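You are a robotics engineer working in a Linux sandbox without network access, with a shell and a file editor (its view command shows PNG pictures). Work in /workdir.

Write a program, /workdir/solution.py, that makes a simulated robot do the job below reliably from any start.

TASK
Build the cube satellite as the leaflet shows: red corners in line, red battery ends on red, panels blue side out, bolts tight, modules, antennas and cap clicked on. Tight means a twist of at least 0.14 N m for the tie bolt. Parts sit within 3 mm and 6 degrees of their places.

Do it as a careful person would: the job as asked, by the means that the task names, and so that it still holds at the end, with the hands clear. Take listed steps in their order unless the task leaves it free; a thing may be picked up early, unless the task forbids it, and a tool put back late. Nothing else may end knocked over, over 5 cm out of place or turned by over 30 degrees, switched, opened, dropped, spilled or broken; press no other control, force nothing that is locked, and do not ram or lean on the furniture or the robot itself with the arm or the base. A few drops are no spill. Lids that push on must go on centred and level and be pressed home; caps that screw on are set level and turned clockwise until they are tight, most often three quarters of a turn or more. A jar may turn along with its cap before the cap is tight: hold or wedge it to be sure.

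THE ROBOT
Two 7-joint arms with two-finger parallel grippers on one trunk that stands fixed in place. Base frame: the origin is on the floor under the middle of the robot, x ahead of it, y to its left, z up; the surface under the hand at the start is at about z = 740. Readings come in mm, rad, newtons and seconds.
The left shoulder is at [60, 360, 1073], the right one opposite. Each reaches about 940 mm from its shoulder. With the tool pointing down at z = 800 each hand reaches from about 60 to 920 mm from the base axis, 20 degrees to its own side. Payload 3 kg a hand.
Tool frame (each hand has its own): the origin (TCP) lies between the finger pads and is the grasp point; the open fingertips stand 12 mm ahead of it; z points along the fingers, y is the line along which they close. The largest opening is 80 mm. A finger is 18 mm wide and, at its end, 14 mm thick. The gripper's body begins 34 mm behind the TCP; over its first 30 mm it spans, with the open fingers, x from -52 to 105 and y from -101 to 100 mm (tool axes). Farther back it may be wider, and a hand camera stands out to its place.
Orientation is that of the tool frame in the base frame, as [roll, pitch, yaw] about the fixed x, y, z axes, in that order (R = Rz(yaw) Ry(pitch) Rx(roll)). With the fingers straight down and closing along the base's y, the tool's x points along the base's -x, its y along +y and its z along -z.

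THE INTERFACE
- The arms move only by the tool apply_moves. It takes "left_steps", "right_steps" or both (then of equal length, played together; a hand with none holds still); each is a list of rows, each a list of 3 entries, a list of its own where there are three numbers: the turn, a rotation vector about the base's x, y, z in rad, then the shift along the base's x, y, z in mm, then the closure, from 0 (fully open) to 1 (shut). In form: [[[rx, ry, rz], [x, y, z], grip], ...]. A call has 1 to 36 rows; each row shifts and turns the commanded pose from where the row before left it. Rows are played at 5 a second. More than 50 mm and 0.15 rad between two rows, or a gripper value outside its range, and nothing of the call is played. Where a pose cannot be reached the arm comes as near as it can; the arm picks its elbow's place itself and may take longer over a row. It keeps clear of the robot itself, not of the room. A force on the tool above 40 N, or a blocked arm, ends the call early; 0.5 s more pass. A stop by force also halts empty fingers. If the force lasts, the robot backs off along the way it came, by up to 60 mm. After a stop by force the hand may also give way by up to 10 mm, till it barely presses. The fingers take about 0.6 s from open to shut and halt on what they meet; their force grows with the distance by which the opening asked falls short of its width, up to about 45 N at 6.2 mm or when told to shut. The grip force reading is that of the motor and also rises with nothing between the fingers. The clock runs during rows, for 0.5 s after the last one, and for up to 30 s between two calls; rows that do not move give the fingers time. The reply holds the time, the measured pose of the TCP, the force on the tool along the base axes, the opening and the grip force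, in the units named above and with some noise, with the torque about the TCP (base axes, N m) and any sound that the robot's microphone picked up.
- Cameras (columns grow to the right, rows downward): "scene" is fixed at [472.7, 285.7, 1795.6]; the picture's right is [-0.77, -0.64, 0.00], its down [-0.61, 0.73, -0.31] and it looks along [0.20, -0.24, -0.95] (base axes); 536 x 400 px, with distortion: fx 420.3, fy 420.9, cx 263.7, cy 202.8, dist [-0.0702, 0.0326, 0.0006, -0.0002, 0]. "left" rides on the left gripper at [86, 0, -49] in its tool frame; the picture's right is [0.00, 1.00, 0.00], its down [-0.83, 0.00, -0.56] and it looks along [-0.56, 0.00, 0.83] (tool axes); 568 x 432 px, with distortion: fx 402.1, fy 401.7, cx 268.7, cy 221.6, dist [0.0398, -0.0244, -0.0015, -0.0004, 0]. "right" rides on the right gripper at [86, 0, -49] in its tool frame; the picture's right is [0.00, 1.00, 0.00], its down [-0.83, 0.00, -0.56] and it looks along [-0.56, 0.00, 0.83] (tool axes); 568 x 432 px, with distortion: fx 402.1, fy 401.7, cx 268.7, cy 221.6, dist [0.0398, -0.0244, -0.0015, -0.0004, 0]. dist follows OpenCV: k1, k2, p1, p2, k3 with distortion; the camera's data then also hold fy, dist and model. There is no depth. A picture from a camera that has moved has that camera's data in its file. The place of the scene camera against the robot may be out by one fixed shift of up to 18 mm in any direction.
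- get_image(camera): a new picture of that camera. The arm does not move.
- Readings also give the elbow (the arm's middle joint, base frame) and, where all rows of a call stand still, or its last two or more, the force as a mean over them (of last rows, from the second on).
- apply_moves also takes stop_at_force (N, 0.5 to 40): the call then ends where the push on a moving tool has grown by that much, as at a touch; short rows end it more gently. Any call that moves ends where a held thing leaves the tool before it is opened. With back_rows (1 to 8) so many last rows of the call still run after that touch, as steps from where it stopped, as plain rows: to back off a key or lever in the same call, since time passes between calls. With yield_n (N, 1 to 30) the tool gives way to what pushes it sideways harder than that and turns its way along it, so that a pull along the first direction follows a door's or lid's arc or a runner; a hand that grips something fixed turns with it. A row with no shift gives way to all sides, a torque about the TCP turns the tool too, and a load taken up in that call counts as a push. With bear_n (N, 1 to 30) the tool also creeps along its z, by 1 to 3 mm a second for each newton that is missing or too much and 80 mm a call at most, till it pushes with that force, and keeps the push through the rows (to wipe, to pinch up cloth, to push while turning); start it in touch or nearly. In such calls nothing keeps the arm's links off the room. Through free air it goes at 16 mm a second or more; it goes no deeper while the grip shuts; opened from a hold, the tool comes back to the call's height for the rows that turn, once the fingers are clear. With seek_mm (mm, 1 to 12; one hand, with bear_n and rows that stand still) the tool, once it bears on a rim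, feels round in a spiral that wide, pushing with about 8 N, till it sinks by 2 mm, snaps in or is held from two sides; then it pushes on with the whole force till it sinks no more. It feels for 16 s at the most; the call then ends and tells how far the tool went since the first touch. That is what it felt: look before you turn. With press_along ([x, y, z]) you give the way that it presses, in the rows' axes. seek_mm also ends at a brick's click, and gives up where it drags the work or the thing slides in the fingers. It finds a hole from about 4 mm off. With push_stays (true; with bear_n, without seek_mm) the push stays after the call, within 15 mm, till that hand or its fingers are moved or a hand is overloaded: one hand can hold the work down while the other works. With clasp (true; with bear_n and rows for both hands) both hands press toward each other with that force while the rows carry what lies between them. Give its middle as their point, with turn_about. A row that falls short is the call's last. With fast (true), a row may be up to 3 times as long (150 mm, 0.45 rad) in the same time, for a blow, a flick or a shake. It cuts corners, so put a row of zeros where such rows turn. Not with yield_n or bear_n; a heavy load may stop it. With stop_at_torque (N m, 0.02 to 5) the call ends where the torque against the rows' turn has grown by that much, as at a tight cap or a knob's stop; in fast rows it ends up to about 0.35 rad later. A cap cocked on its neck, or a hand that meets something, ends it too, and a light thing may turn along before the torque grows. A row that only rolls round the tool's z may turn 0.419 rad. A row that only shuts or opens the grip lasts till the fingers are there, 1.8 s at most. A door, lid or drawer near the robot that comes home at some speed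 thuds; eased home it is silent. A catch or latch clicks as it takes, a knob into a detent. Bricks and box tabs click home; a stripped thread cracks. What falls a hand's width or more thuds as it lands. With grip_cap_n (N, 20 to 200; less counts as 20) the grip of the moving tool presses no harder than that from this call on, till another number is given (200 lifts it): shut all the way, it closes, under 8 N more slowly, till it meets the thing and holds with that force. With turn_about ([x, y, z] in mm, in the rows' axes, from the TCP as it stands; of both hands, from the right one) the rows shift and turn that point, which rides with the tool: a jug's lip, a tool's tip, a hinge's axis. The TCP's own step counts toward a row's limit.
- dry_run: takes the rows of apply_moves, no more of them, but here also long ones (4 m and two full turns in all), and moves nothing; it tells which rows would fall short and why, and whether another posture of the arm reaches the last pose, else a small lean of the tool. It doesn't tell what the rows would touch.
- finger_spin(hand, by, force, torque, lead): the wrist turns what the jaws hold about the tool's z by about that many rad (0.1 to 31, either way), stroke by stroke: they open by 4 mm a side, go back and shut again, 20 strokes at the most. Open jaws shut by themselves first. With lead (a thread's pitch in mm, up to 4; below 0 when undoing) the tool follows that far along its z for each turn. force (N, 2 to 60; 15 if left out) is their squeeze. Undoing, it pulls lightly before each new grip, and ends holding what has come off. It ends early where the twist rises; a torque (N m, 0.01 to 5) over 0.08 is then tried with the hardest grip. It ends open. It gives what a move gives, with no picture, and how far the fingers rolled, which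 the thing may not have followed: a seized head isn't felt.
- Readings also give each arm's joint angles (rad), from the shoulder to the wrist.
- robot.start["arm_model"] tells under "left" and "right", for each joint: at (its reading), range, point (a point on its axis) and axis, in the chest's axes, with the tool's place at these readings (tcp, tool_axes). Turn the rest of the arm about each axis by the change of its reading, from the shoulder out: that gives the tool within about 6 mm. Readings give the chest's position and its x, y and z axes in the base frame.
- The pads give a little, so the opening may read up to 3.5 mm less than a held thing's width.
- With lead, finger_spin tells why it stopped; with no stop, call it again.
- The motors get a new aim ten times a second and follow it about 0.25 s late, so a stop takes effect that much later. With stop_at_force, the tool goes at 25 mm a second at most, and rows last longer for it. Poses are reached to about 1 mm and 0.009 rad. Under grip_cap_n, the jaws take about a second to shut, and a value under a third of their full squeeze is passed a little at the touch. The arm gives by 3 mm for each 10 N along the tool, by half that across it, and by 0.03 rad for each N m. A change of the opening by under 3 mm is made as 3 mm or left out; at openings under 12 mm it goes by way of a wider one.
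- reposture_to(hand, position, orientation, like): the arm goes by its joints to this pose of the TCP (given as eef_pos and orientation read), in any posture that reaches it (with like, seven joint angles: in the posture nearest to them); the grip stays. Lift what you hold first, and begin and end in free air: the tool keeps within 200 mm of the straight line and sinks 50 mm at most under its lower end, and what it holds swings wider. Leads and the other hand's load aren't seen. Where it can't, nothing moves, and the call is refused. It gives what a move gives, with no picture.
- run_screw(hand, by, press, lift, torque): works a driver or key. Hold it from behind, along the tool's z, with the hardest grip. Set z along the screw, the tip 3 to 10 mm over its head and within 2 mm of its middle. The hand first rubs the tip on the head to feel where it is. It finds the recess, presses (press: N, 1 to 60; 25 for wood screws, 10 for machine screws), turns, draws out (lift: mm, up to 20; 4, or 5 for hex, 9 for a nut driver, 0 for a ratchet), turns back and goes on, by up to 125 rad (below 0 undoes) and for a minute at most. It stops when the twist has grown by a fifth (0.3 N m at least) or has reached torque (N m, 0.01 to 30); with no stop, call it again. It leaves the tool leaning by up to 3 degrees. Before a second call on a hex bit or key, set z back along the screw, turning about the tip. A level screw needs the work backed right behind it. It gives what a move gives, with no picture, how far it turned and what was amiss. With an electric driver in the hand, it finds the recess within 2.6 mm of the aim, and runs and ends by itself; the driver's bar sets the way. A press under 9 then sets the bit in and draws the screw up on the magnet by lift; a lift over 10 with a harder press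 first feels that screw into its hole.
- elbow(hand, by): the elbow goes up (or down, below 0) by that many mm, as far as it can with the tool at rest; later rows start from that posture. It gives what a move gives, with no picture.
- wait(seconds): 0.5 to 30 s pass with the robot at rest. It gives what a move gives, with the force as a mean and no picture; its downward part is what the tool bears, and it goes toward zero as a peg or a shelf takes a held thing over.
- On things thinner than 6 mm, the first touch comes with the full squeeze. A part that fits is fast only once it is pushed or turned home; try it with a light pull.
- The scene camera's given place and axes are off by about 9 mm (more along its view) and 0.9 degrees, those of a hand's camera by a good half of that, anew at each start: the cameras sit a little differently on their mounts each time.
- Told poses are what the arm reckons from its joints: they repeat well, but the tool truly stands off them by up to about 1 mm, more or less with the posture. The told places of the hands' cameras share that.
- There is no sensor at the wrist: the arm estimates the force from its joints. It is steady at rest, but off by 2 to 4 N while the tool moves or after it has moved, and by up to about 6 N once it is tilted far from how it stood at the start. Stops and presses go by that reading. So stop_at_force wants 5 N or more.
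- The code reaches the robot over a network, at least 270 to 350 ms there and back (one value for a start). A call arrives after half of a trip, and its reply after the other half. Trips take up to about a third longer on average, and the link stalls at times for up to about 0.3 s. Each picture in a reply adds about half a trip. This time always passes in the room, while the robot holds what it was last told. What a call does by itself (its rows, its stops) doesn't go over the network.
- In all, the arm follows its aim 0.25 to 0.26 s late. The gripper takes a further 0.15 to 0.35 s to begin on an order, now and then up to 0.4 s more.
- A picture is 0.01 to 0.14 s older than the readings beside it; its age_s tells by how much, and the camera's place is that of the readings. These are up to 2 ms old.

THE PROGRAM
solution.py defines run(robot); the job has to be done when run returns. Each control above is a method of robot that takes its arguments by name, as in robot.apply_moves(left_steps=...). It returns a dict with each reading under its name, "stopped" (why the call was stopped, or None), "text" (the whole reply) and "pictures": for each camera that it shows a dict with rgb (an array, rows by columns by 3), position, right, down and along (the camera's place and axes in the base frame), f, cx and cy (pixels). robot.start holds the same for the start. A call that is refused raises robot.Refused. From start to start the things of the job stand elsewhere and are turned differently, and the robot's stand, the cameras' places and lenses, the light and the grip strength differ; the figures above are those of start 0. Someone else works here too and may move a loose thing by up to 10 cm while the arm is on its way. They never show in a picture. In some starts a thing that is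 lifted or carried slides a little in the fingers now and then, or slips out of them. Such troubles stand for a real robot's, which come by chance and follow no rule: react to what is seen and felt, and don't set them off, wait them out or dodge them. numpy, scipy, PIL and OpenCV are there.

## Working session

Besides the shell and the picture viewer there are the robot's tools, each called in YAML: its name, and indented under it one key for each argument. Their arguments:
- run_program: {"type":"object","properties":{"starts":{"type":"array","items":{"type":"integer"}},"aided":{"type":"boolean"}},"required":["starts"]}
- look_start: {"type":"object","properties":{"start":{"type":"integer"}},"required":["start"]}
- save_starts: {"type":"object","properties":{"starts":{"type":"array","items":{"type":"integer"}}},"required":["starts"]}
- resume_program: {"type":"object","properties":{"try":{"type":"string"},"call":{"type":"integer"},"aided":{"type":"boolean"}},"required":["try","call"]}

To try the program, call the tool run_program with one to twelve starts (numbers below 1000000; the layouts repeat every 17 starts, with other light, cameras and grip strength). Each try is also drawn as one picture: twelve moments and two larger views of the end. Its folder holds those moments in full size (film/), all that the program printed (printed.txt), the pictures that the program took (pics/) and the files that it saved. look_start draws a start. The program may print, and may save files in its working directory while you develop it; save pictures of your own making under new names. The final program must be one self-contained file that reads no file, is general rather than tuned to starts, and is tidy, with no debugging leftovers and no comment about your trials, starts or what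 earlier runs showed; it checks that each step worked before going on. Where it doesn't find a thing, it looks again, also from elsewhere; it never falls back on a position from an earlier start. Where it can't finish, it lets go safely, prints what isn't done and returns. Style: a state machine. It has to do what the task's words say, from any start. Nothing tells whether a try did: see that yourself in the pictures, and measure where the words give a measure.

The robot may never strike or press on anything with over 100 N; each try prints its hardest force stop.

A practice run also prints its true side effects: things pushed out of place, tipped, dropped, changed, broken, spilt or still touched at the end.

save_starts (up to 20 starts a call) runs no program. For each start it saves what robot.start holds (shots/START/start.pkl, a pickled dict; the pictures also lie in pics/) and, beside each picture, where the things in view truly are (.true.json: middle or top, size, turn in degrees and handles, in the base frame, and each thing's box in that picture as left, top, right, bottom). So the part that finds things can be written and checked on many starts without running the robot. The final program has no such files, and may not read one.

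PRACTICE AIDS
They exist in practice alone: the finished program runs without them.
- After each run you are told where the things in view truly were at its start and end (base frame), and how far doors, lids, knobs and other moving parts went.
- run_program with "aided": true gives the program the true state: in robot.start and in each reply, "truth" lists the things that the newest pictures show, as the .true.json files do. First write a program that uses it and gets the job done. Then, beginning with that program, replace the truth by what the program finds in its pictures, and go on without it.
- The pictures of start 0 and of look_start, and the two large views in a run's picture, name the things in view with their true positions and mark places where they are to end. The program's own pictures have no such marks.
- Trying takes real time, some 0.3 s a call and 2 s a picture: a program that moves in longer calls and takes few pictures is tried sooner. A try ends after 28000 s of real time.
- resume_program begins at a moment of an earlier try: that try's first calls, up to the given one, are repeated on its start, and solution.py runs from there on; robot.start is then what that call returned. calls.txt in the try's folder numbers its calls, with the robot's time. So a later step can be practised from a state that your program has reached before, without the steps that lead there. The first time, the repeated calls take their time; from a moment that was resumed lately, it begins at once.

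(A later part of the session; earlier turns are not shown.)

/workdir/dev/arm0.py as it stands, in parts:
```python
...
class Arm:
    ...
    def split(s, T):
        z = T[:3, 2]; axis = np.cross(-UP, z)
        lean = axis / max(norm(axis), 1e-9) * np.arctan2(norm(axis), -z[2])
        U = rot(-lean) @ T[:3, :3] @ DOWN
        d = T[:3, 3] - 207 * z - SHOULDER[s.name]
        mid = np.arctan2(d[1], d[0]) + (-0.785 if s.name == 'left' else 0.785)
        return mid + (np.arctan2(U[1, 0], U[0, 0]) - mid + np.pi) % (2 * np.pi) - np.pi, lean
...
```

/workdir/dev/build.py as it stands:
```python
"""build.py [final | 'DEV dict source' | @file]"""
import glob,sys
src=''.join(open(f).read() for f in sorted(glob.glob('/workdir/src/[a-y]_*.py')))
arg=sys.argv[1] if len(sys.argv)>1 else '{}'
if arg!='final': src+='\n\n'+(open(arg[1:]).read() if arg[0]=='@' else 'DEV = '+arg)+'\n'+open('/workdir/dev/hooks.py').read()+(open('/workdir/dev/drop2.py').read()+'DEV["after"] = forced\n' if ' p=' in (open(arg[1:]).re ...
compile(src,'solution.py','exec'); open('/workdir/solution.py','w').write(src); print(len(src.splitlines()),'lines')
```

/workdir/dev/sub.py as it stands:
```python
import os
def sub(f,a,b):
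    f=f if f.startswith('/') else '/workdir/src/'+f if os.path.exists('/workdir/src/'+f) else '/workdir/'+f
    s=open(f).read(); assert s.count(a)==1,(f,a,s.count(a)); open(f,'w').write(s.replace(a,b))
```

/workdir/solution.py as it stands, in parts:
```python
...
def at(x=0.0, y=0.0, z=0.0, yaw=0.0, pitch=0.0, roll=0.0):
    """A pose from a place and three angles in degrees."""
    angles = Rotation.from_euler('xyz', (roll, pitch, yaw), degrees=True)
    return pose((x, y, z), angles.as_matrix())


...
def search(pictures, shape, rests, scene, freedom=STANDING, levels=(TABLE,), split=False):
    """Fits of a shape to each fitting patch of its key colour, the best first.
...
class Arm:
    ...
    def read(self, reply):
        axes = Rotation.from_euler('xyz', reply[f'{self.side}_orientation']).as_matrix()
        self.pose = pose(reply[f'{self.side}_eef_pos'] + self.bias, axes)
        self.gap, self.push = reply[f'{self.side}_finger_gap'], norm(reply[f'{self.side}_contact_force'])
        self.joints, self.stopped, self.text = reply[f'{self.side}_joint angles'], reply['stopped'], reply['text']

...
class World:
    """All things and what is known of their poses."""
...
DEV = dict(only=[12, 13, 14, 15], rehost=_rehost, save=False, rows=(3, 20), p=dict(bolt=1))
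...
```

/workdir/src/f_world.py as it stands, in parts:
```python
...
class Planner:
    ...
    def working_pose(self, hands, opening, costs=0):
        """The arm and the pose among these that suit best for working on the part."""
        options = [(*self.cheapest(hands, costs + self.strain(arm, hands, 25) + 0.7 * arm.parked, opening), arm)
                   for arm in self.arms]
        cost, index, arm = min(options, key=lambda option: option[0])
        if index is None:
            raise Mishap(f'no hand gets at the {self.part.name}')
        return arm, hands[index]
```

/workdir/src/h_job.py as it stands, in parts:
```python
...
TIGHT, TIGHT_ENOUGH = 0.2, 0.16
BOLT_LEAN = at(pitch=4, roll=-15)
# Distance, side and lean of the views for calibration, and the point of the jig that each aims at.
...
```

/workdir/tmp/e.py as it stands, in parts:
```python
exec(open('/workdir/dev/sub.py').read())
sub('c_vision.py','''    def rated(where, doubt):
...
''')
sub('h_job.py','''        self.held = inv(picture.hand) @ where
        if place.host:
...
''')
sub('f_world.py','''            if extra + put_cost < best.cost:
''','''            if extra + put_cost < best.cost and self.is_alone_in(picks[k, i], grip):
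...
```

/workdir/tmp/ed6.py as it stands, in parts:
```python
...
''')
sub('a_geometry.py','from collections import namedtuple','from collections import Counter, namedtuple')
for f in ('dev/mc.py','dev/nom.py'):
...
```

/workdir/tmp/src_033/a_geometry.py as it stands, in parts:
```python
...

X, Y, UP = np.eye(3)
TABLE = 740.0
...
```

run_program:
  starts: [60,61,62,63,64,65,66,67,68,69,70,71]
  aided: true

```text
start 60: the program ran to its end; ended at 454 s after 141 calls; force stops 0; side effects: none; picture: runs/038_start60/film.png
truly, at the start (base frame, mm): yellow battery deck middle [631.0, 300.0, 757.0], turned -75.0 degrees; green computer deck middle [634.0, 473.0, 757.0], turned -116.0 degrees; blue radio deck middle [775.0, 294.0, 757.0], turned -108.0 degrees; top plate middle [863.0, 459.0, 751.0], turned -88.0 degrees; battery cell middle [609.0, -70.0, 755.0], turned -90.0 degrees; battery cell middle [651.0, -70.0, 755.0], turned -90.0 degrees; solar panel middle [820.0, -124.0, 785.0], turned -90.0 degrees; solar panel middle [820.0, -216.0, 785.0], turned -90.0 degrees; solar panel middle [868.0, -124.0, 785.0], turned -90.0 degrees; solar panel middle [870.0, -216.0, 785.0], turned -90.0 degrees; orange plug in module middle [670.0, -177.0, 750.0], turned -120.0 degrees; purple plug in module middle [577.0, -232.0, 750.0], turned -90.0 degrees; tie bolt middle [730.0, -50.0, 800.0], turned -90.0 degrees; tie bolt middle [730.0, -94.0, 800.0], turned -90.0 degrees; tie bolt middle [730.0, -138.0, 800.0], turned -90.0 degrees; tie bolt middle [730.0, -182.0, 800.0], turned -90.0 degrees
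truly, at the end (base frame, mm): yellow battery deck middle [631.0, 300.0, 757.0], turned -75.0 degrees; green computer deck middle [634.0, 473.0, 757.0], turned -116.0 degrees; blue radio deck middle [775.0, 294.0, 757.0], turned -108.0 degrees; top plate middle [863.0, 459.0, 751.0], turned -88.0 degrees; battery cell middle [609.0, -70.0, 755.0], turned -90.0 degrees; battery cell middle [650.0, -71.0, 755.0], turned -89.0 degrees; solar panel middle [820.0, -124.0, 785.0], turned -90.0 degrees; solar panel middle [820.0, -216.0, 785.0], turned -90.0 degrees; solar panel middle [868.0, -124.0, 785.0], turned -90.0 degrees; solar panel middle [870.0, -216.0, 785.0], turned -90.0 degrees; orange plug in module middle [670.0, -177.0, 750.0], turned -120.0 degrees; purple plug in module middle [577.0, -232.0, 750.0], turned -90.0 degrees; tie bolt middle [633.0, -7.0, 749.0], turned 42.0 degrees; tie bolt middle [706.0, -59.0, 746.0], turned 163.0 degrees; tie bolt middle [689.0, -103.0, 746.0], turned -15.0 degrees; tie bolt middle [684.0, -42.0, 747.0], turned -42.0 degrees
LEAN 1
r [667. -15.] -> [[640.0, -2.0, 749.0]]
r [662. -42.] -> [[711.0, -62.0, 746.0]]
r [ 679. -155.] -> [[679.0, -102.0, 747.0]]
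r [ 663. -121.] -> [[633.0, -7.0, 749.0], [689.0, -103.0, 746.0], [684.0, -42.0, 747.0]]
The satellite is built.
t454 rt1014 blocked None | mishaps {'bolt:forced': 4}

start 61: the program ran to its end; ended at 457 s after 143 calls; force stops 0; side effects: none; picture: runs/038_start61/film.png
truly, at the start (base frame, mm): yellow battery deck middle [656.0, 300.0, 757.0], turned -74.0 degrees; green computer deck middle [682.0, 449.0, 757.0], turned -98.0 degrees; blue radio deck middle [872.0, 267.0, 757.0], turned -78.0 degrees; top plate middle [822.0, 429.0, 751.0], turned -117.0 degrees; battery cell middle [609.0, -70.0, 755.0], turned -90.0 degrees; battery cell middle [651.0, -69.0, 755.0], turned -88.0 degrees; solar panel middle [820.0, -124.0, 785.0], turned -90.0 degrees; solar panel middle [820.0, -216.0, 785.0], turned -90.0 degrees; solar panel middle [868.0, -124.0, 785.0], turned -90.0 degrees; solar panel middle [870.0, -216.0, 785.0], turned -90.0 degrees; orange plug in module middle [682.0, -181.0, 750.0], turned -76.0 degrees; purple plug in module middle [632.0, -184.0, 750.0], turned -90.0 degrees; tie bolt middle [730.0, -50.0, 800.0], turned -90.0 degrees; tie bolt middle [730.0, -94.0, 800.0], turned -90.0 degrees; tie bolt middle [730.0, -138.0, 800.0], turned -90.0 degrees; tie bolt middle [730.0, -182.0, 800.0], turned -90.0 degrees
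truly, at the end (base frame, mm): yellow battery deck middle [656.0, 300.0, 757.0], turned -74.0 degrees; green computer deck middle [682.0, 449.0, 757.0], turned -98.0 degrees; blue radio deck middle [872.0, 267.0, 757.0], turned -78.0 degrees; top plate middle [822.0, 429.0, 751.0], turned -117.0 degrees; battery cell middle [609.0, -70.0, 755.0], turned -90.0 degrees; battery cell middle [651.0, -69.0, 755.0], turned -88.0 degrees; solar panel middle [820.0, -124.0, 785.0], turned -90.0 degrees; solar panel middle [820.0, -216.0, 785.0], turned -90.0 degrees; solar panel middle [868.0, -124.0, 785.0], turned -90.0 degrees; solar panel middle [870.0, -216.0, 785.0], turned -90.0 degrees; orange plug in module middle [682.0, -181.0, 750.0], turned -77.0 degrees; purple plug in module middle [632.0, -184.0, 750.0], turned -90.0 degrees; tie bolt middle [635.0, 45.0, 747.0], turned 31.0 degrees; tie bolt middle [698.0, -10.0, 747.0], turned -176.0 degrees; tie bolt middle [685.0, -128.0, 747.0], turned -35.0 degrees; tie bolt middle [630.0, -71.0, 749.0], turned 9.0 degrees
LEAN 1
r [667.  18.] -> [[650.0, 51.0, 747.0]]
r [661. -42.] -> [[635.0, 45.0, 747.0], [695.0, -20.0, 746.0]]
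r [ 663. -162.] -> [[695.0, -13.0, 747.0], [685.0, -128.0, 747.0]]
r [ 663. -135.] -> [[630.0, -71.0, 749.0]]
The satellite is built.
t457 rt1156 blocked None | mishaps {'bolt:forced': 4}

start 62: the program ran to its end; ended at 462 s after 152 calls; force stops 0; side effects: none; picture: runs/038_start62/film.png
truly, at the start (base frame, mm): yellow battery deck middle [675.0, 286.0, 757.0], turned -100.0 degrees; green computer deck middle [671.0, 440.0, 757.0], turned -110.0 degrees; blue radio deck middle [882.0, 250.0, 757.0], turned -93.0 degrees; top plate middle [825.0, 467.0, 751.0], turned -63.0 degrees; battery cell middle [609.0, -70.0, 755.0], turned -90.0 degrees; battery cell middle [651.0, -70.0, 755.0], turned -90.0 degrees; solar panel middle [820.0, -124.0, 785.0], turned -90.0 degrees; solar panel middle [820.0, -216.0, 785.0], turned -90.0 degrees; solar panel middle [868.0, -124.0, 785.0], turned -90.0 degrees; solar panel middle [870.0, -216.0, 785.0], turned -90.0 degrees; orange plug in module middle [617.0, -170.0, 750.0], turned -113.0 degrees; purple plug in module middle [660.0, -239.0, 750.0], turned -127.0 degrees; tie bolt middle [730.0, -50.0, 800.0], turned -90.0 degrees; tie bolt middle [730.0, -94.0, 800.0], turned -90.0 degrees; tie bolt middle [730.0, -138.0, 800.0], turned -90.0 degrees; tie bolt middle [730.0, -182.0, 800.0], turned -90.0 degrees
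truly, at the end (base frame, mm): yellow battery deck middle [675.0, 286.0, 757.0], turned -100.0 degrees; green computer deck middle [671.0, 440.0, 757.0], turned -110.0 degrees; blue radio deck middle [882.0, 250.0, 757.0], turned -93.0 degrees; top plate middle [825.0, 467.0, 751.0], turned -63.0 degrees; battery cell middle [609.0, -70.0, 755.0], turned -90.0 degrees; battery cell middle [651.0, -70.0, 755.0], turned -90.0 degrees; solar panel middle [820.0, -124.0, 785.0], turned -90.0 degrees; solar panel middle [820.0, -216.0, 785.0], turned -90.0 degrees; solar panel middle [868.0, -124.0, 785.0], turned -90.0 degrees; solar panel middle [870.0, -216.0, 785.0], turned -90.0 degrees; orange plug in module middle [617.0, -170.0, 750.0], turned -113.0 degrees; purple plug in module middle [660.0, -239.0, 750.0], turned -127.0 degrees; tie bolt middle [664.0, 57.0, 747.0], turned -174.0 degrees; tie bolt middle [709.0, -69.0, 747.0], turned 13.0 degrees; tie bolt middle [679.0, -17.0, 747.0], turned -148.0 degrees; tie bolt middle [682.0, -134.0, 747.0], turned -1.0 degrees
LEAN 0
r [667.  30.] -> [[664.0, 57.0, 747.0]]
r [662. -96.] -> [[713.0, -69.0, 747.0]]
r [661. -54.] -> [[671.0, -23.0, 747.0]]
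r [ 664. -169.] -> [[679.0, -17.0, 747.0], [682.0, -134.0, 747.0]]
The satellite is built.
t462 rt1394 blocked None | mishaps {'bolt:forced': 4}

start 63: the program ran to its end; ended at 522 s after 148 calls; force stops 0; side effects: none; picture: runs/038_start63/film.png
truly, at the start (base frame, mm): yellow battery deck middle [681.0, 301.0, 757.0], turned -88.0 degrees; green computer deck middle [642.0, 420.0, 757.0], turned -91.0 degrees; blue radio deck middle [812.0, 276.0, 757.0], turned -90.0 degrees; top plate middle [799.0, 472.0, 751.0], turned -52.0 degrees; battery cell middle [609.0, -70.0, 755.0], turned -90.0 degrees; battery cell middle [651.0, -70.0, 755.0], turned -90.0 degrees; solar panel middle [820.0, -124.0, 785.0], turned -90.0 degrees; solar panel middle [820.0, -216.0, 785.0], turned -90.0 degrees; solar panel middle [868.0, -124.0, 785.0], turned -90.0 degrees; solar panel middle [870.0, -216.0, 785.0], turned -90.0 degrees; orange plug in module middle [676.0, -170.0, 750.0], turned -86.0 degrees; purple plug in module middle [684.0, -237.0, 750.0], turned -126.0 degrees; tie bolt middle [730.0, -50.0, 800.0], turned -90.0 degrees; tie bolt middle [730.0, -94.0, 800.0], turned -90.0 degrees; tie bolt middle [730.0, -138.0, 800.0], turned -90.0 degrees; tie bolt middle [730.0, -182.0, 800.0], turned -90.0 degrees
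truly, at the end (base frame, mm): yellow battery deck middle [681.0, 301.0, 757.0], turned -88.0 degrees; green computer deck middle [642.0, 420.0, 757.0], turned -91.0 degrees; blue radio deck middle [812.0, 276.0, 757.0], turned -90.0 degrees; top plate middle [799.0, 472.0, 751.0], turned -52.0 degrees; battery cell middle [609.0, -71.0, 755.0], turned -90.0 degrees; battery cell middle [651.0, -70.0, 755.0], turned -90.0 degrees; solar panel middle [820.0, -124.0, 785.0], turned -90.0 degrees; solar panel middle [820.0, -216.0, 785.0], turned -90.0 degrees; solar panel middle [868.0, -124.0, 785.0], turned -90.0 degrees; solar panel middle [870.0, -216.0, 785.0], turned -90.0 degrees; orange plug in module middle [676.0, -170.0, 750.0], turned -86.0 degrees; purple plug in module middle [684.0, -237.0, 750.0], turned -126.0 degrees; tie bolt middle [660.0, 41.0, 747.0], turned -175.0 degrees; tie bolt middle [674.0, 53.0, 747.0], turned -167.0 degrees; tie bolt middle [696.0, -58.0, 770.0], turned 1.0 degrees; tie bolt middle [624.0, -26.0, 747.0], turned 108.0 degrees
LEAN 0
r [668.  14.] -> [[670.0, 42.0, 747.0]]
r [662.  18.] -> [[662.0, 42.0, 747.0], [677.0, 54.0, 747.0]]
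r [663. -67.] -> [[623.0, -25.0, 747.0]]
r [659. -15.] -> [[696.0, -58.0, 770.0]]
The satellite is built.
t522 rt1454 blocked None | mishaps {'bolt:forced': 4}

start 64: the program ran to its end; ended at 448 s after 141 calls; force stops 0; side effects: none; picture: runs/038_start64/film.png
truly, at the start (base frame, mm): yellow battery deck middle [620.0, 245.0, 757.0], turned -87.0 degrees; green computer deck middle [636.0, 376.0, 757.0], turned -107.0 degrees; blue radio deck middle [817.0, 328.0, 757.0], turned -83.0 degrees; top plate middle [860.0, 460.0, 751.0], turned -100.0 degrees; battery cell middle [609.0, -70.0, 755.0], turned -90.0 degrees; battery cell middle [651.0, -70.0, 755.0], turned -90.0 degrees; solar panel middle [820.0, -124.0, 785.0], turned -90.0 degrees; solar panel middle [820.0, -216.0, 785.0], turned -90.0 degrees; solar panel middle [868.0, -124.0, 785.0], turned -90.0 degrees; solar panel middle [870.0, -216.0, 785.0], turned -90.0 degrees; orange plug in module middle [623.0, -183.0, 750.0], turned -58.0 degrees; purple plug in module middle [598.0, -232.0, 750.0], turned -84.0 degrees; tie bolt middle [730.0, -50.0, 800.0], turned -90.0 degrees; tie bolt middle [730.0, -94.0, 800.0], turned -90.0 degrees; tie bolt middle [730.0, -138.0, 800.0], turned -90.0 degrees; tie bolt middle [730.0, -182.0, 800.0], turned -90.0 degrees
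truly, at the end (base frame, mm): yellow battery deck middle [620.0, 245.0, 757.0], turned -87.0 degrees; green computer deck middle [636.0, 376.0, 757.0], turned -107.0 degrees; blue radio deck middle [817.0, 328.0, 757.0], turned -83.0 degrees; top plate middle [860.0, 460.0, 751.0], turned -100.0 degrees; battery cell middle [609.0, -70.0, 755.0], turned -90.0 degrees; battery cell middle [651.0, -70.0, 755.0], turned -90.0 degrees; solar panel middle [820.0, -124.0, 785.0], turned -90.0 degrees; solar panel middle [870.0, -216.0, 785.0], turned -90.0 degrees; orange plug in module middle [623.0, -183.0, 750.0], turned -58.0 degrees; purple plug in module middle [598.0, -232.0, 750.0], turned -84.0 degrees; tie bolt middle [577.0, -32.0, 742.0], turned -87.0 degrees; tie bolt middle [707.0, 0.0, 753.0], turned 153.0 degrees; tie bolt middle [663.0, -128.0, 747.0], turned 157.0 degrees; tie bolt middle [677.0, -159.0, 747.0], turned -21.0 degrees; whip antenna middle [730.0, -245.0, 783.0], turned -90.0 degrees; lens cap middle [666.0, -320.0, 748.0], turned -77.0 degrees
LEAN 0
r [667.  -0.] -> [[660.0, 46.0, 747.0]]
r [662. -21.] -> [[577.0, -32.0, 742.0], [714.0, -10.0, 753.0]]
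r [ 663. -184.] -> [[671.0, -157.0, 747.0]]
r [ 663. -153.] -> [[707.0, 0.0, 753.0], [663.0, -128.0, 747.0], [677.0, -159.0, 747.0]]
The satellite is built.
t448 rt1073 blocked None | mishaps {'bolt:forced': 4}

start 65: the program ran to its end; ended at 673 s after 176 calls; force stops 0; side effects: none; picture: runs/038_start65/film.png
truly, at the start (base frame, mm): yellow battery deck middle [666.0, 258.0, 757.0], turned -85.0 degrees; green computer deck middle [631.0, 471.0, 757.0], turned -106.0 degrees; blue radio deck middle [819.0, 249.0, 757.0], turned -99.0 degrees; top plate middle [801.0, 480.0, 751.0], turned -55.0 degrees; battery cell middle [609.0, -70.0, 755.0], turned -90.0 degrees; battery cell middle [651.0, -70.0, 755.0], turned -90.0 degrees; solar panel middle [820.0, -124.0, 785.0], turned -90.0 degrees; solar panel middle [820.0, -216.0, 785.0], turned -90.0 degrees; solar panel middle [868.0, -124.0, 785.0], turned -90.0 degrees; solar panel middle [870.0, -216.0, 785.0], turned -90.0 degrees; orange plug in module middle [677.0, -211.0, 750.0], turned -80.0 degrees; purple plug in module middle [581.0, -225.0, 750.0], turned -78.0 degrees; tie bolt middle [730.0, -50.0, 800.0], turned -90.0 degrees; tie bolt middle [730.0, -94.0, 800.0], turned -90.0 degrees; tie bolt middle [730.0, -138.0, 800.0], turned -90.0 degrees; tie bolt middle [730.0, -182.0, 800.0], turned -90.0 degrees
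truly, at the end (base frame, mm): yellow battery deck middle [666.0, 258.0, 757.0], turned -85.0 degrees; green computer deck middle [631.0, 471.0, 757.0], turned -106.0 degrees; blue radio deck middle [819.0, 249.0, 757.0], turned -99.0 degrees; top plate middle [801.0, 480.0, 751.0], turned -55.0 degrees; battery cell middle [609.0, -70.0, 755.0], turned -90.0 degrees; battery cell middle [650.0, -70.0, 755.0], turned -90.0 degrees; solar panel middle [820.0, -124.0, 785.0], turned -90.0 degrees; solar panel middle [820.0, -216.0, 785.0], turned -90.0 degrees; solar panel middle [868.0, -124.0, 785.0], turned -90.0 degrees; solar panel middle [870.0, -216.0, 785.0], turned -90.0 degrees; orange plug in module middle [677.0, -211.0, 750.0], turned -80.0 degrees; purple plug in module middle [581.0, -225.0, 750.0], turned -78.0 degrees; tie bolt middle [678.0, -9.0, 746.0], turned -145.0 degrees; tie bolt middle [658.0, 61.0, 747.0], turned 172.0 degrees; tie bolt middle [672.0, -114.0, 746.0], turned 163.0 degrees; tie bolt middle [679.0, -134.0, 751.0], turned 13.0 degrees
LEAN 0
r [666. -27.] -> [[686.0, -8.0, 747.0]]
r [662.  31.] -> [[659.0, 61.0, 747.0]]
r [ 662. -141.] -> [[678.0, -9.0, 747.0], [673.0, -117.0, 747.0]]
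r [ 663. -169.] -> [[679.0, -134.0, 751.0]]
The satellite is built.
t673 rt1958 blocked None | mishaps {'bolt:forced': 4}

start 66: the program ran to its end; ended at 451 s after 141 calls; force stops 0; side effects: cs bolt0 on the floor; picture: runs/038_start66/film.png
truly, at the start (base frame, mm): yellow battery deck middle [647.0, 253.0, 757.0], turned -91.0 degrees; green computer deck middle [712.0, 468.0, 757.0], turned -114.0 degrees; blue radio deck middle [772.0, 287.0, 757.0], turned -90.0 degrees; top plate middle [935.0, 420.0, 751.0], turned -106.0 degrees; battery cell middle [609.0, -70.0, 755.0], turned -90.0 degrees; battery cell middle [651.0, -70.0, 755.0], turned -90.0 degrees; solar panel middle [820.0, -124.0, 785.0], turned -90.0 degrees; solar panel middle [820.0, -216.0, 785.0], turned -90.0 degrees; solar panel middle [868.0, -124.0, 785.0], turned -90.0 degrees; solar panel middle [870.0, -216.0, 785.0], turned -90.0 degrees; orange plug in module middle [650.0, -180.0, 750.0], turned -107.0 degrees; purple plug in module middle [613.0, -145.0, 750.0], turned -94.0 degrees; tie bolt middle [730.0, -50.0, 800.0], turned -90.0 degrees; tie bolt middle [730.0, -94.0, 800.0], turned -90.0 degrees; tie bolt middle [730.0, -138.0, 800.0], turned -90.0 degrees; tie bolt middle [730.0, -182.0, 800.0], turned -90.0 degrees
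truly, at the end (base frame, mm): yellow battery deck middle [647.0, 253.0, 757.0], turned -91.0 degrees; green computer deck middle [712.0, 468.0, 757.0], turned -114.0 degrees; blue radio deck middle [772.0, 287.0, 757.0], turned -90.0 degrees; top plate middle [935.0, 420.0, 751.0], turned -106.0 degrees; battery cell middle [609.0, -70.0, 755.0], turned -90.0 degrees; battery cell middle [651.0, -70.0, 755.0], turned -90.0 degrees; solar panel middle [820.0, -124.0, 785.0], turned -90.0 degrees; solar panel middle [820.0, -216.0, 785.0], turned -90.0 degrees; solar panel middle [868.0, -124.0, 785.0], turned -90.0 degrees; solar panel middle [870.0, -216.0, 785.0], turned -90.0 degrees; orange plug in module middle [650.0, -180.0, 750.0], turned -107.0 degrees; purple plug in module middle [613.0, -145.0, 750.0], turned -94.0 degrees; tie bolt middle [336.0, -42.0, 7.0], turned 98.0 degrees; tie bolt middle [637.0, 17.0, 746.0], turned 23.0 degrees; tie bolt middle [683.0, -74.0, 747.0], turned 35.0 degrees; tie bolt middle [690.0, -156.0, 747.0], turned -18.0 degrees
LEAN 1
r [667.   7.] -> [[670.0, 55.0, 747.0]]
r [662. -21.] -> [[336.0, -42.0, 7.0], [686.0, 18.0, 746.0]]
r [ 662. -100.] -> [[637.0, 17.0, 746.0], [693.0, -74.0, 747.0]]
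r [ 687. -197.] -> [[683.0, -74.0, 747.0], [690.0, -156.0, 747.0]]
The satellite is built.
t451 rt1196 blocked None | mishaps {'bolt:forced': 4}

start 67: the program ran to its end; ended at 452 s after 142 calls; force stops 0; side effects: none; picture: runs/038_start67/film.png
truly, at the start (base frame, mm): yellow battery deck middle [621.0, 214.0, 757.0], turned -89.0 degrees; green computer deck middle [645.0, 437.0, 757.0], turned -90.0 degrees; blue radio deck middle [877.0, 263.0, 757.0], turned -79.0 degrees; top plate middle [855.0, 443.0, 751.0], turned -58.0 degrees; battery cell middle [609.0, -70.0, 755.0], turned -90.0 degrees; battery cell middle [651.0, -70.0, 755.0], turned -90.0 degrees; solar panel middle [820.0, -124.0, 785.0], turned -90.0 degrees; solar panel middle [820.0, -216.0, 785.0], turned -90.0 degrees; solar panel middle [868.0, -124.0, 785.0], turned -90.0 degrees; solar panel middle [870.0, -216.0, 785.0], turned -90.0 degrees; orange plug in module middle [678.0, -148.0, 750.0], turned -65.0 degrees; purple plug in module middle [605.0, -220.0, 750.0], turned -128.0 degrees; tie bolt middle [730.0, -50.0, 800.0], turned -90.0 degrees; tie bolt middle [730.0, -94.0, 800.0], turned -90.0 degrees; tie bolt middle [730.0, -138.0, 800.0], turned -90.0 degrees; tie bolt middle [730.0, -182.0, 800.0], turned -90.0 degrees
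truly, at the end (base frame, mm): yellow battery deck middle [621.0, 214.0, 757.0], turned -89.0 degrees; green computer deck middle [645.0, 437.0, 757.0], turned -90.0 degrees; blue radio deck middle [877.0, 263.0, 757.0], turned -79.0 degrees; top plate middle [855.0, 443.0, 751.0], turned -58.0 degrees; battery cell middle [609.0, -70.0, 755.0], turned -90.0 degrees; battery cell middle [651.0, -70.0, 755.0], turned -91.0 degrees; solar panel middle [820.0, -124.0, 785.0], turned -90.0 degrees; solar panel middle [820.0, -216.0, 785.0], turned -90.0 degrees; solar panel middle [868.0, -124.0, 785.0], turned -90.0 degrees; solar panel middle [870.0, -216.0, 785.0], turned -90.0 degrees; orange plug in module middle [680.0, -149.0, 750.0], turned -67.0 degrees; purple plug in module middle [605.0, -220.0, 750.0], turned -128.0 degrees; tie bolt middle [662.0, 76.0, 747.0], turned -177.0 degrees; tie bolt middle [671.0, 30.0, 747.0], turned -23.0 degrees; tie bolt middle [689.0, -41.0, 749.0], turned -35.0 degrees; tie bolt middle [672.0, -114.0, 747.0], turned -19.0 degrees
LEAN 0
r [667.  38.] -> [[662.0, 76.0, 747.0]]
r [663.   6.] -> [[671.0, 30.0, 747.0]]
r [ 663. -148.] -> [[670.0, -114.0, 747.0]]
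r [664. -73.] -> [[689.0, -41.0, 749.0]]
The satellite is built.
t451 rt1050 blocked None | mishaps {'bolt:forced': 4}

start 68: the program ran to its end; ended at 454 s after 138 calls; force stops 0; side effects: none; picture: runs/038_start68/film.png
truly, at the start (base frame, mm): yellow battery deck middle [623.0, 272.0, 757.0], turned -95.0 degrees; green computer deck middle [648.0, 419.0, 757.0], turned -77.0 degrees; blue radio deck middle [795.0, 279.0, 757.0], turned -98.0 degrees; top plate middle [797.0, 415.0, 751.0], turned -91.0 degrees; battery cell middle [609.0, -70.0, 755.0], turned -90.0 degrees; battery cell middle [651.0, -70.0, 755.0], turned -90.0 degrees; solar panel middle [820.0, -124.0, 785.0], turned -90.0 degrees; solar panel middle [820.0, -216.0, 785.0], turned -90.0 degrees; solar panel middle [868.0, -124.0, 785.0], turned -90.0 degrees; solar panel middle [870.0, -216.0, 785.0], turned -90.0 degrees; orange plug in module middle [688.0, -165.0, 750.0], turned -87.0 degrees; purple plug in module middle [618.0, -215.0, 750.0], turned -113.0 degrees; tie bolt middle [730.0, -50.0, 800.0], turned -90.0 degrees; tie bolt middle [730.0, -94.0, 800.0], turned -90.0 degrees; tie bolt middle [730.0, -138.0, 800.0], turned -90.0 degrees; tie bolt middle [730.0, -182.0, 800.0], turned -90.0 degrees
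truly, at the end (base frame, mm): yellow battery deck middle [623.0, 272.0, 757.0], turned -95.0 degrees; green computer deck middle [648.0, 419.0, 757.0], turned -77.0 degrees; blue radio deck middle [795.0, 279.0, 757.0], turned -98.0 degrees; top plate middle [797.0, 415.0, 751.0], turned -91.0 degrees; battery cell middle [609.0, -70.0, 755.0], turned -90.0 degrees; battery cell middle [651.0, -70.0, 755.0], turned -90.0 degrees; solar panel middle [820.0, -124.0, 785.0], turned -90.0 degrees; solar panel middle [820.0, -216.0, 785.0], turned -90.0 degrees; solar panel middle [868.0, -124.0, 785.0], turned -90.0 degrees; solar panel middle [870.0, -216.0, 785.0], turned -90.0 degrees; orange plug in module middle [688.0, -165.0, 750.0], turned -87.0 degrees; purple plug in module middle [618.0, -215.0, 750.0], turned -113.0 degrees; tie bolt middle [630.0, 51.0, 747.0], turned 31.0 degrees; tie bolt middle [682.0, -82.0, 747.0], turned -41.0 degrees; tie bolt middle [689.0, -132.0, 770.0], turned -65.0 degrees; tie bolt middle [686.0, -116.0, 746.0], turned 154.0 degrees
LEAN 1
r [668.  20.] -> [[630.0, 51.0, 747.0]]
r [ 662. -119.] -> [[684.0, -80.0, 747.0]]
r [ 662. -141.] -> [[686.0, -116.0, 746.0]]
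r [ 662. -163.] -> [[689.0, -132.0, 770.0]]
The satellite is built.
t454 rt1054 blocked None | mishaps {'bolt:forced': 4}

start 69: the program ran to its end; ended at 452 s after 144 calls; force stops 0; side effects: none; picture: runs/038_start69/film.png
truly, at the start (base frame, mm): yellow battery deck middle [636.0, 279.0, 757.0], turned -73.0 degrees; green computer deck middle [681.0, 480.0, 757.0], turned -121.0 degrees; blue radio deck middle [779.0, 287.0, 757.0], turned -112.0 degrees; top plate middle [837.0, 447.0, 751.0], turned -87.0 degrees; battery cell middle [609.0, -70.0, 755.0], turned -90.0 degrees; battery cell middle [651.0, -70.0, 755.0], turned -90.0 degrees; solar panel middle [820.0, -124.0, 785.0], turned -90.0 degrees; solar panel middle [820.0, -216.0, 785.0], turned -90.0 degrees; solar panel middle [868.0, -124.0, 785.0], turned -90.0 degrees; solar panel middle [870.0, -216.0, 785.0], turned -90.0 degrees; orange plug in module middle [663.0, -137.0, 750.0], turned -62.0 degrees; purple plug in module middle [643.0, -191.0, 750.0], turned -75.0 degrees; tie bolt middle [730.0, -50.0, 800.0], turned -90.0 degrees; tie bolt middle [730.0, -94.0, 800.0], turned -90.0 degrees; tie bolt middle [730.0, -138.0, 800.0], turned -90.0 degrees; tie bolt middle [730.0, -182.0, 800.0], turned -90.0 degrees
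truly, at the end (base frame, mm): yellow battery deck middle [636.0, 279.0, 757.0], turned -73.0 degrees; green computer deck middle [681.0, 480.0, 757.0], turned -121.0 degrees; blue radio deck middle [779.0, 287.0, 757.0], turned -112.0 degrees; top plate middle [837.0, 447.0, 751.0], turned -87.0 degrees; battery cell middle [609.0, -70.0, 755.0], turned -90.0 degrees; battery cell middle [651.0, -70.0, 755.0], turned -90.0 degrees; solar panel middle [820.0, -124.0, 785.0], turned -90.0 degrees; solar panel middle [820.0, -216.0, 785.0], turned -90.0 degrees; solar panel middle [868.0, -124.0, 785.0], turned -90.0 degrees; solar panel middle [870.0, -216.0, 785.0], turned -90.0 degrees; orange plug in module middle [662.0, -143.0, 750.0], turned -56.0 degrees; purple plug in module middle [643.0, -191.0, 750.0], turned -75.0 degrees; tie bolt middle [637.0, 40.0, 746.0], turned 15.0 degrees; tie bolt middle [599.0, 56.0, 748.0], turned 90.0 degrees; tie bolt middle [680.0, 79.0, 747.0], turned -165.0 degrees; tie bolt middle [687.0, -159.0, 747.0], turned 31.0 degrees
LEAN 1
r [668.  13.] -> [[661.0, 43.0, 747.0]]
r [661.   1.] -> [[648.0, 12.0, 750.0]]
r [660. -64.] -> [[637.0, 40.0, 746.0], [599.0, 56.0, 748.0], [680.0, 79.0, 747.0]]
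r [ 662. -193.] -> [[687.0, -159.0, 747.0]]
The satellite is built.
t452 rt1036 blocked None | mishaps {'bolt:forced': 4}

start 70: the program ran to its end; ended at 556 s after 154 calls; force stops 0; side effects: none; picture: runs/038_start70/film.png
truly, at the start (base frame, mm): yellow battery deck middle [657.0, 238.0, 757.0], turned -68.0 degrees; green computer deck middle [641.0, 462.0, 757.0], turned -70.0 degrees; blue radio deck middle [835.0, 269.0, 757.0], turned -102.0 degrees; top plate middle [798.0, 426.0, 751.0], turned -73.0 degrees; battery cell middle [609.0, -70.0, 755.0], turned -90.0 degrees; battery cell middle [651.0, -70.0, 755.0], turned -90.0 degrees; solar panel middle [820.0, -124.0, 785.0], turned -90.0 degrees; solar panel middle [820.0, -216.0, 785.0], turned -90.0 degrees; solar panel middle [868.0, -124.0, 785.0], turned -90.0 degrees; solar panel middle [870.0, -216.0, 785.0], turned -90.0 degrees; orange plug in module middle [666.0, -190.0, 750.0], turned -108.0 degrees; purple plug in module middle [568.0, -153.0, 750.0], turned -85.0 degrees; tie bolt middle [730.0, -50.0, 800.0], turned -90.0 degrees; tie bolt middle [730.0, -94.0, 800.0], turned -90.0 degrees; tie bolt middle [730.0, -138.0, 800.0], turned -90.0 degrees; tie bolt middle [730.0, -182.0, 800.0], turned -90.0 degrees
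truly, at the end (base frame, mm): yellow battery deck middle [657.0, 238.0, 757.0], turned -68.0 degrees; green computer deck middle [641.0, 462.0, 757.0], turned -70.0 degrees; blue radio deck middle [835.0, 269.0, 757.0], turned -102.0 degrees; top plate middle [798.0, 426.0, 751.0], turned -73.0 degrees; battery cell middle [609.0, -70.0, 755.0], turned -90.0 degrees; battery cell middle [651.0, -70.0, 755.0], turned -89.0 degrees; solar panel middle [870.0, -216.0, 785.0], turned -90.0 degrees; orange plug in module middle [665.0, -192.0, 750.0], turned -108.0 degrees; purple plug in module middle [568.0, -153.0, 750.0], turned -85.0 degrees; tie bolt middle [684.0, -16.0, 746.0], turned -5.0 degrees; tie bolt middle [678.0, -56.0, 746.0], turned -167.0 degrees; tie bolt middle [689.0, -60.0, 750.0], turned 148.0 degrees; tie bolt middle [667.0, -186.0, 766.0], turned 3.0 degrees; whip antenna middle [730.0, -245.0, 783.0], turned -90.0 degrees; whip antenna middle [730.0, -285.0, 783.0], turned -90.0 degrees; lens cap middle [674.0, -265.0, 748.0], turned -84.0 degrees
LEAN 1
r [666. -27.] -> [[686.0, -16.0, 747.0]]
r [662. -93.] -> [[680.0, -55.0, 748.0]]
r [ 671. -171.] -> [[667.0, -186.0, 766.0]]
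r [ 664. -120.] -> [[689.0, -60.0, 750.0]]
The satellite is built.
t556 rt1689 blocked None | mishaps {'bolt:forced': 4}

start 71: the program ran to its end; ended at 451 s after 139 calls; force stops 0; side effects: none; picture: runs/038_start71/film.png
truly, at the start (base frame, mm): yellow battery deck middle [619.0, 250.0, 757.0], turned -80.0 degrees; green computer deck middle [643.0, 448.0, 757.0], turned -103.0 degrees; blue radio deck middle [807.0, 290.0, 757.0], turned -111.0 degrees; top plate middle [801.0, 467.0, 751.0], turned -106.0 degrees; battery cell middle [609.0, -70.0, 755.0], turned -90.0 degrees; battery cell middle [651.0, -69.0, 755.0], turned -92.0 degrees; solar panel middle [820.0, -124.0, 785.0], turned -90.0 degrees; solar panel middle [820.0, -216.0, 785.0], turned -90.0 degrees; solar panel middle [868.0, -124.0, 785.0], turned -90.0 degrees; solar panel middle [870.0, -216.0, 785.0], turned -90.0 degrees; orange plug in module middle [654.0, -171.0, 750.0], turned -62.0 degrees; purple plug in module middle [598.0, -179.0, 750.0], turned -87.0 degrees; tie bolt middle [730.0, -50.0, 800.0], turned -90.0 degrees; tie bolt middle [730.0, -94.0, 800.0], turned -90.0 degrees; tie bolt middle [730.0, -138.0, 800.0], turned -90.0 degrees; tie bolt middle [730.0, -182.0, 800.0], turned -90.0 degrees
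truly, at the end (base frame, mm): yellow battery deck middle [619.0, 250.0, 757.0], turned -80.0 degrees; green computer deck middle [643.0, 448.0, 757.0], turned -103.0 degrees; blue radio deck middle [807.0, 290.0, 757.0], turned -111.0 degrees; top plate middle [801.0, 467.0, 751.0], turned -106.0 degrees; battery cell middle [609.0, -70.0, 755.0], turned -90.0 degrees; battery cell middle [651.0, -70.0, 755.0], turned -92.0 degrees; solar panel middle [820.0, -124.0, 785.0], turned -90.0 degrees; solar panel middle [820.0, -216.0, 785.0], turned -90.0 degrees; solar panel middle [868.0, -124.0, 785.0], turned -90.0 degrees; solar panel middle [870.0, -216.0, 785.0], turned -90.0 degrees; orange plug in module middle [653.0, -170.0, 750.0], turned -63.0 degrees; purple plug in module middle [598.0, -179.0, 750.0], turned -87.0 degrees; tie bolt middle [665.0, 77.0, 747.0], turned -176.0 degrees; tie bolt middle [694.0, -84.0, 747.0], turned 8.0 degrees; tie bolt middle [677.0, -46.0, 770.0], turned 100.0 degrees; tie bolt middle [680.0, -226.0, 747.0], turned 9.0 degrees
LEAN 0
r [667.  29.] -> [[665.0, 77.0, 747.0]]
r [661. -87.] -> [[690.0, -84.0, 747.0]]
r [ 663. -105.] -> [[677.0, -46.0, 770.0]]
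r [ 662. -195.] -> [[680.0, -226.0, 747.0]]
The satellite is built.
t451 rt1296 blocked None | mishaps {'bolt:forced': 4}
```

```bash
cd /workdir; diff tmp/a.txt tmp/b.txt | head
```

```text
(no output)
```

```bash
cd /workdir; python3 - <<'EOF'
exec(open('/workdir/dev/sub.py').read())
sub('h_job.py','BOLT_LEAN = at(pitch=4, roll=-15)','BOLT_LEAN = at(pitch=2, roll=-15)')
EOF
python3 dev/build.py final; cp solution.py tmp/final_a.py; python3 - <<'EOF'
import ast,re,collections
s=open('/workdir/solution.py').read(); t=ast.parse(s)
words=collections.Counter(re.findall(r'[A-Za-z_]\w*',s))
names=set()
for n in ast.walk(t):
    if isinstance(n,(ast.FunctionDef,ast.ClassDef)):
        names.add(n.name)
        if isinstance(n,ast.FunctionDef):
            body={x.id for x in ast.walk(n) if isinstance(x,ast.Name) and isinstance(x.ctx,ast.Load)}
            for a in n.args.args:
                if a.arg not in body and a.arg!='self': print('unused arg',n.name,a.arg)
            for x in ast.walk(n):
                if isinstance(x,ast.Name) and isinstance(x.ctx,ast.Store) and x.id not in body and x.id!='_': print('unused local',n.name,x.id)
    if isinstance(n,ast.Name) and isinstance(n.ctx,ast.Store): names.add(n.id)
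    if isinstance(n,ast.Attribute) and isinstance(n.ctx,ast.Store): names.add(n.attr)
    if isinstance(n,ast.alias): names.add((n.asname or n.name).split('.')[0])
print('once:',[n for n in names if words[n]==1]); print(max(map(len,s.splitlines())), [l for l in s.splitlines() if re.search(r'print\(|open\(|truth|DEV|pickle',l)])
EOF
python3 -c "import sys; sys.path.insert(0,'/workdir'); import solution; solution.World(); print('ok')"; rm -rf __pycache__; diff tmp/a.txt tmp/b.txt | wc -l
```

```text
2123 lines
unused local working_pose cost
once: ['Y']
120 ["        print(f'Stopped: {self.mishap}')", "                print(f'The {arm.side} arm did not get back: {mishap}')", "        print('Not done: ' + ', '.join(left) if left else 'The satellite is built.')"]
ok
0
```

```bash
cd /workdir; python3 - <<'EOF'
exec(open('/workdir/dev/sub.py').read())
sub('a_geometry.py','X, Y, UP = np.eye(3)','X, Y, UP = np.eye(3)')
sub('f_world.py','        cost, index, arm = min(options','        _, index, arm = min(options')
EOF
grep -n '\bX\b' src/*.py | cut -c1-150
```

```text
src/a_geometry.py:23:X, Y, UP = np.eye(3)
src/b_shapes.py:41:                yield middle + UP * z, UP, X, -X, side * half[0]
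```

```bash
cd /workdir; sed -i 's/^X, Y, UP = np.eye(3)/X, _, UP = np.eye(3)/' src/a_geometry.py; sed -i '1a Y = np.eye(3)[1]' dev/t.py; head -4 dev/t.py | cut -c1-150; python3 dev/build.py final; cp solution.py tmp/final_a.py; python3 -B -c "import sys; sys.path.insert(0,'/workdir'); import solution; solution.World(); print('ok')"
```

```text
import pickle,glob,json,time,sys,os
Y = np.eye(3)[1]
for f in sorted(glob.glob('/workdir/src/[a-y]_*.py')): exec(compile(open(f).read(),f,'exec'))
np.set_printoptions(precision=2,suppress=True,linewidth=200)
2123 lines
ok
```

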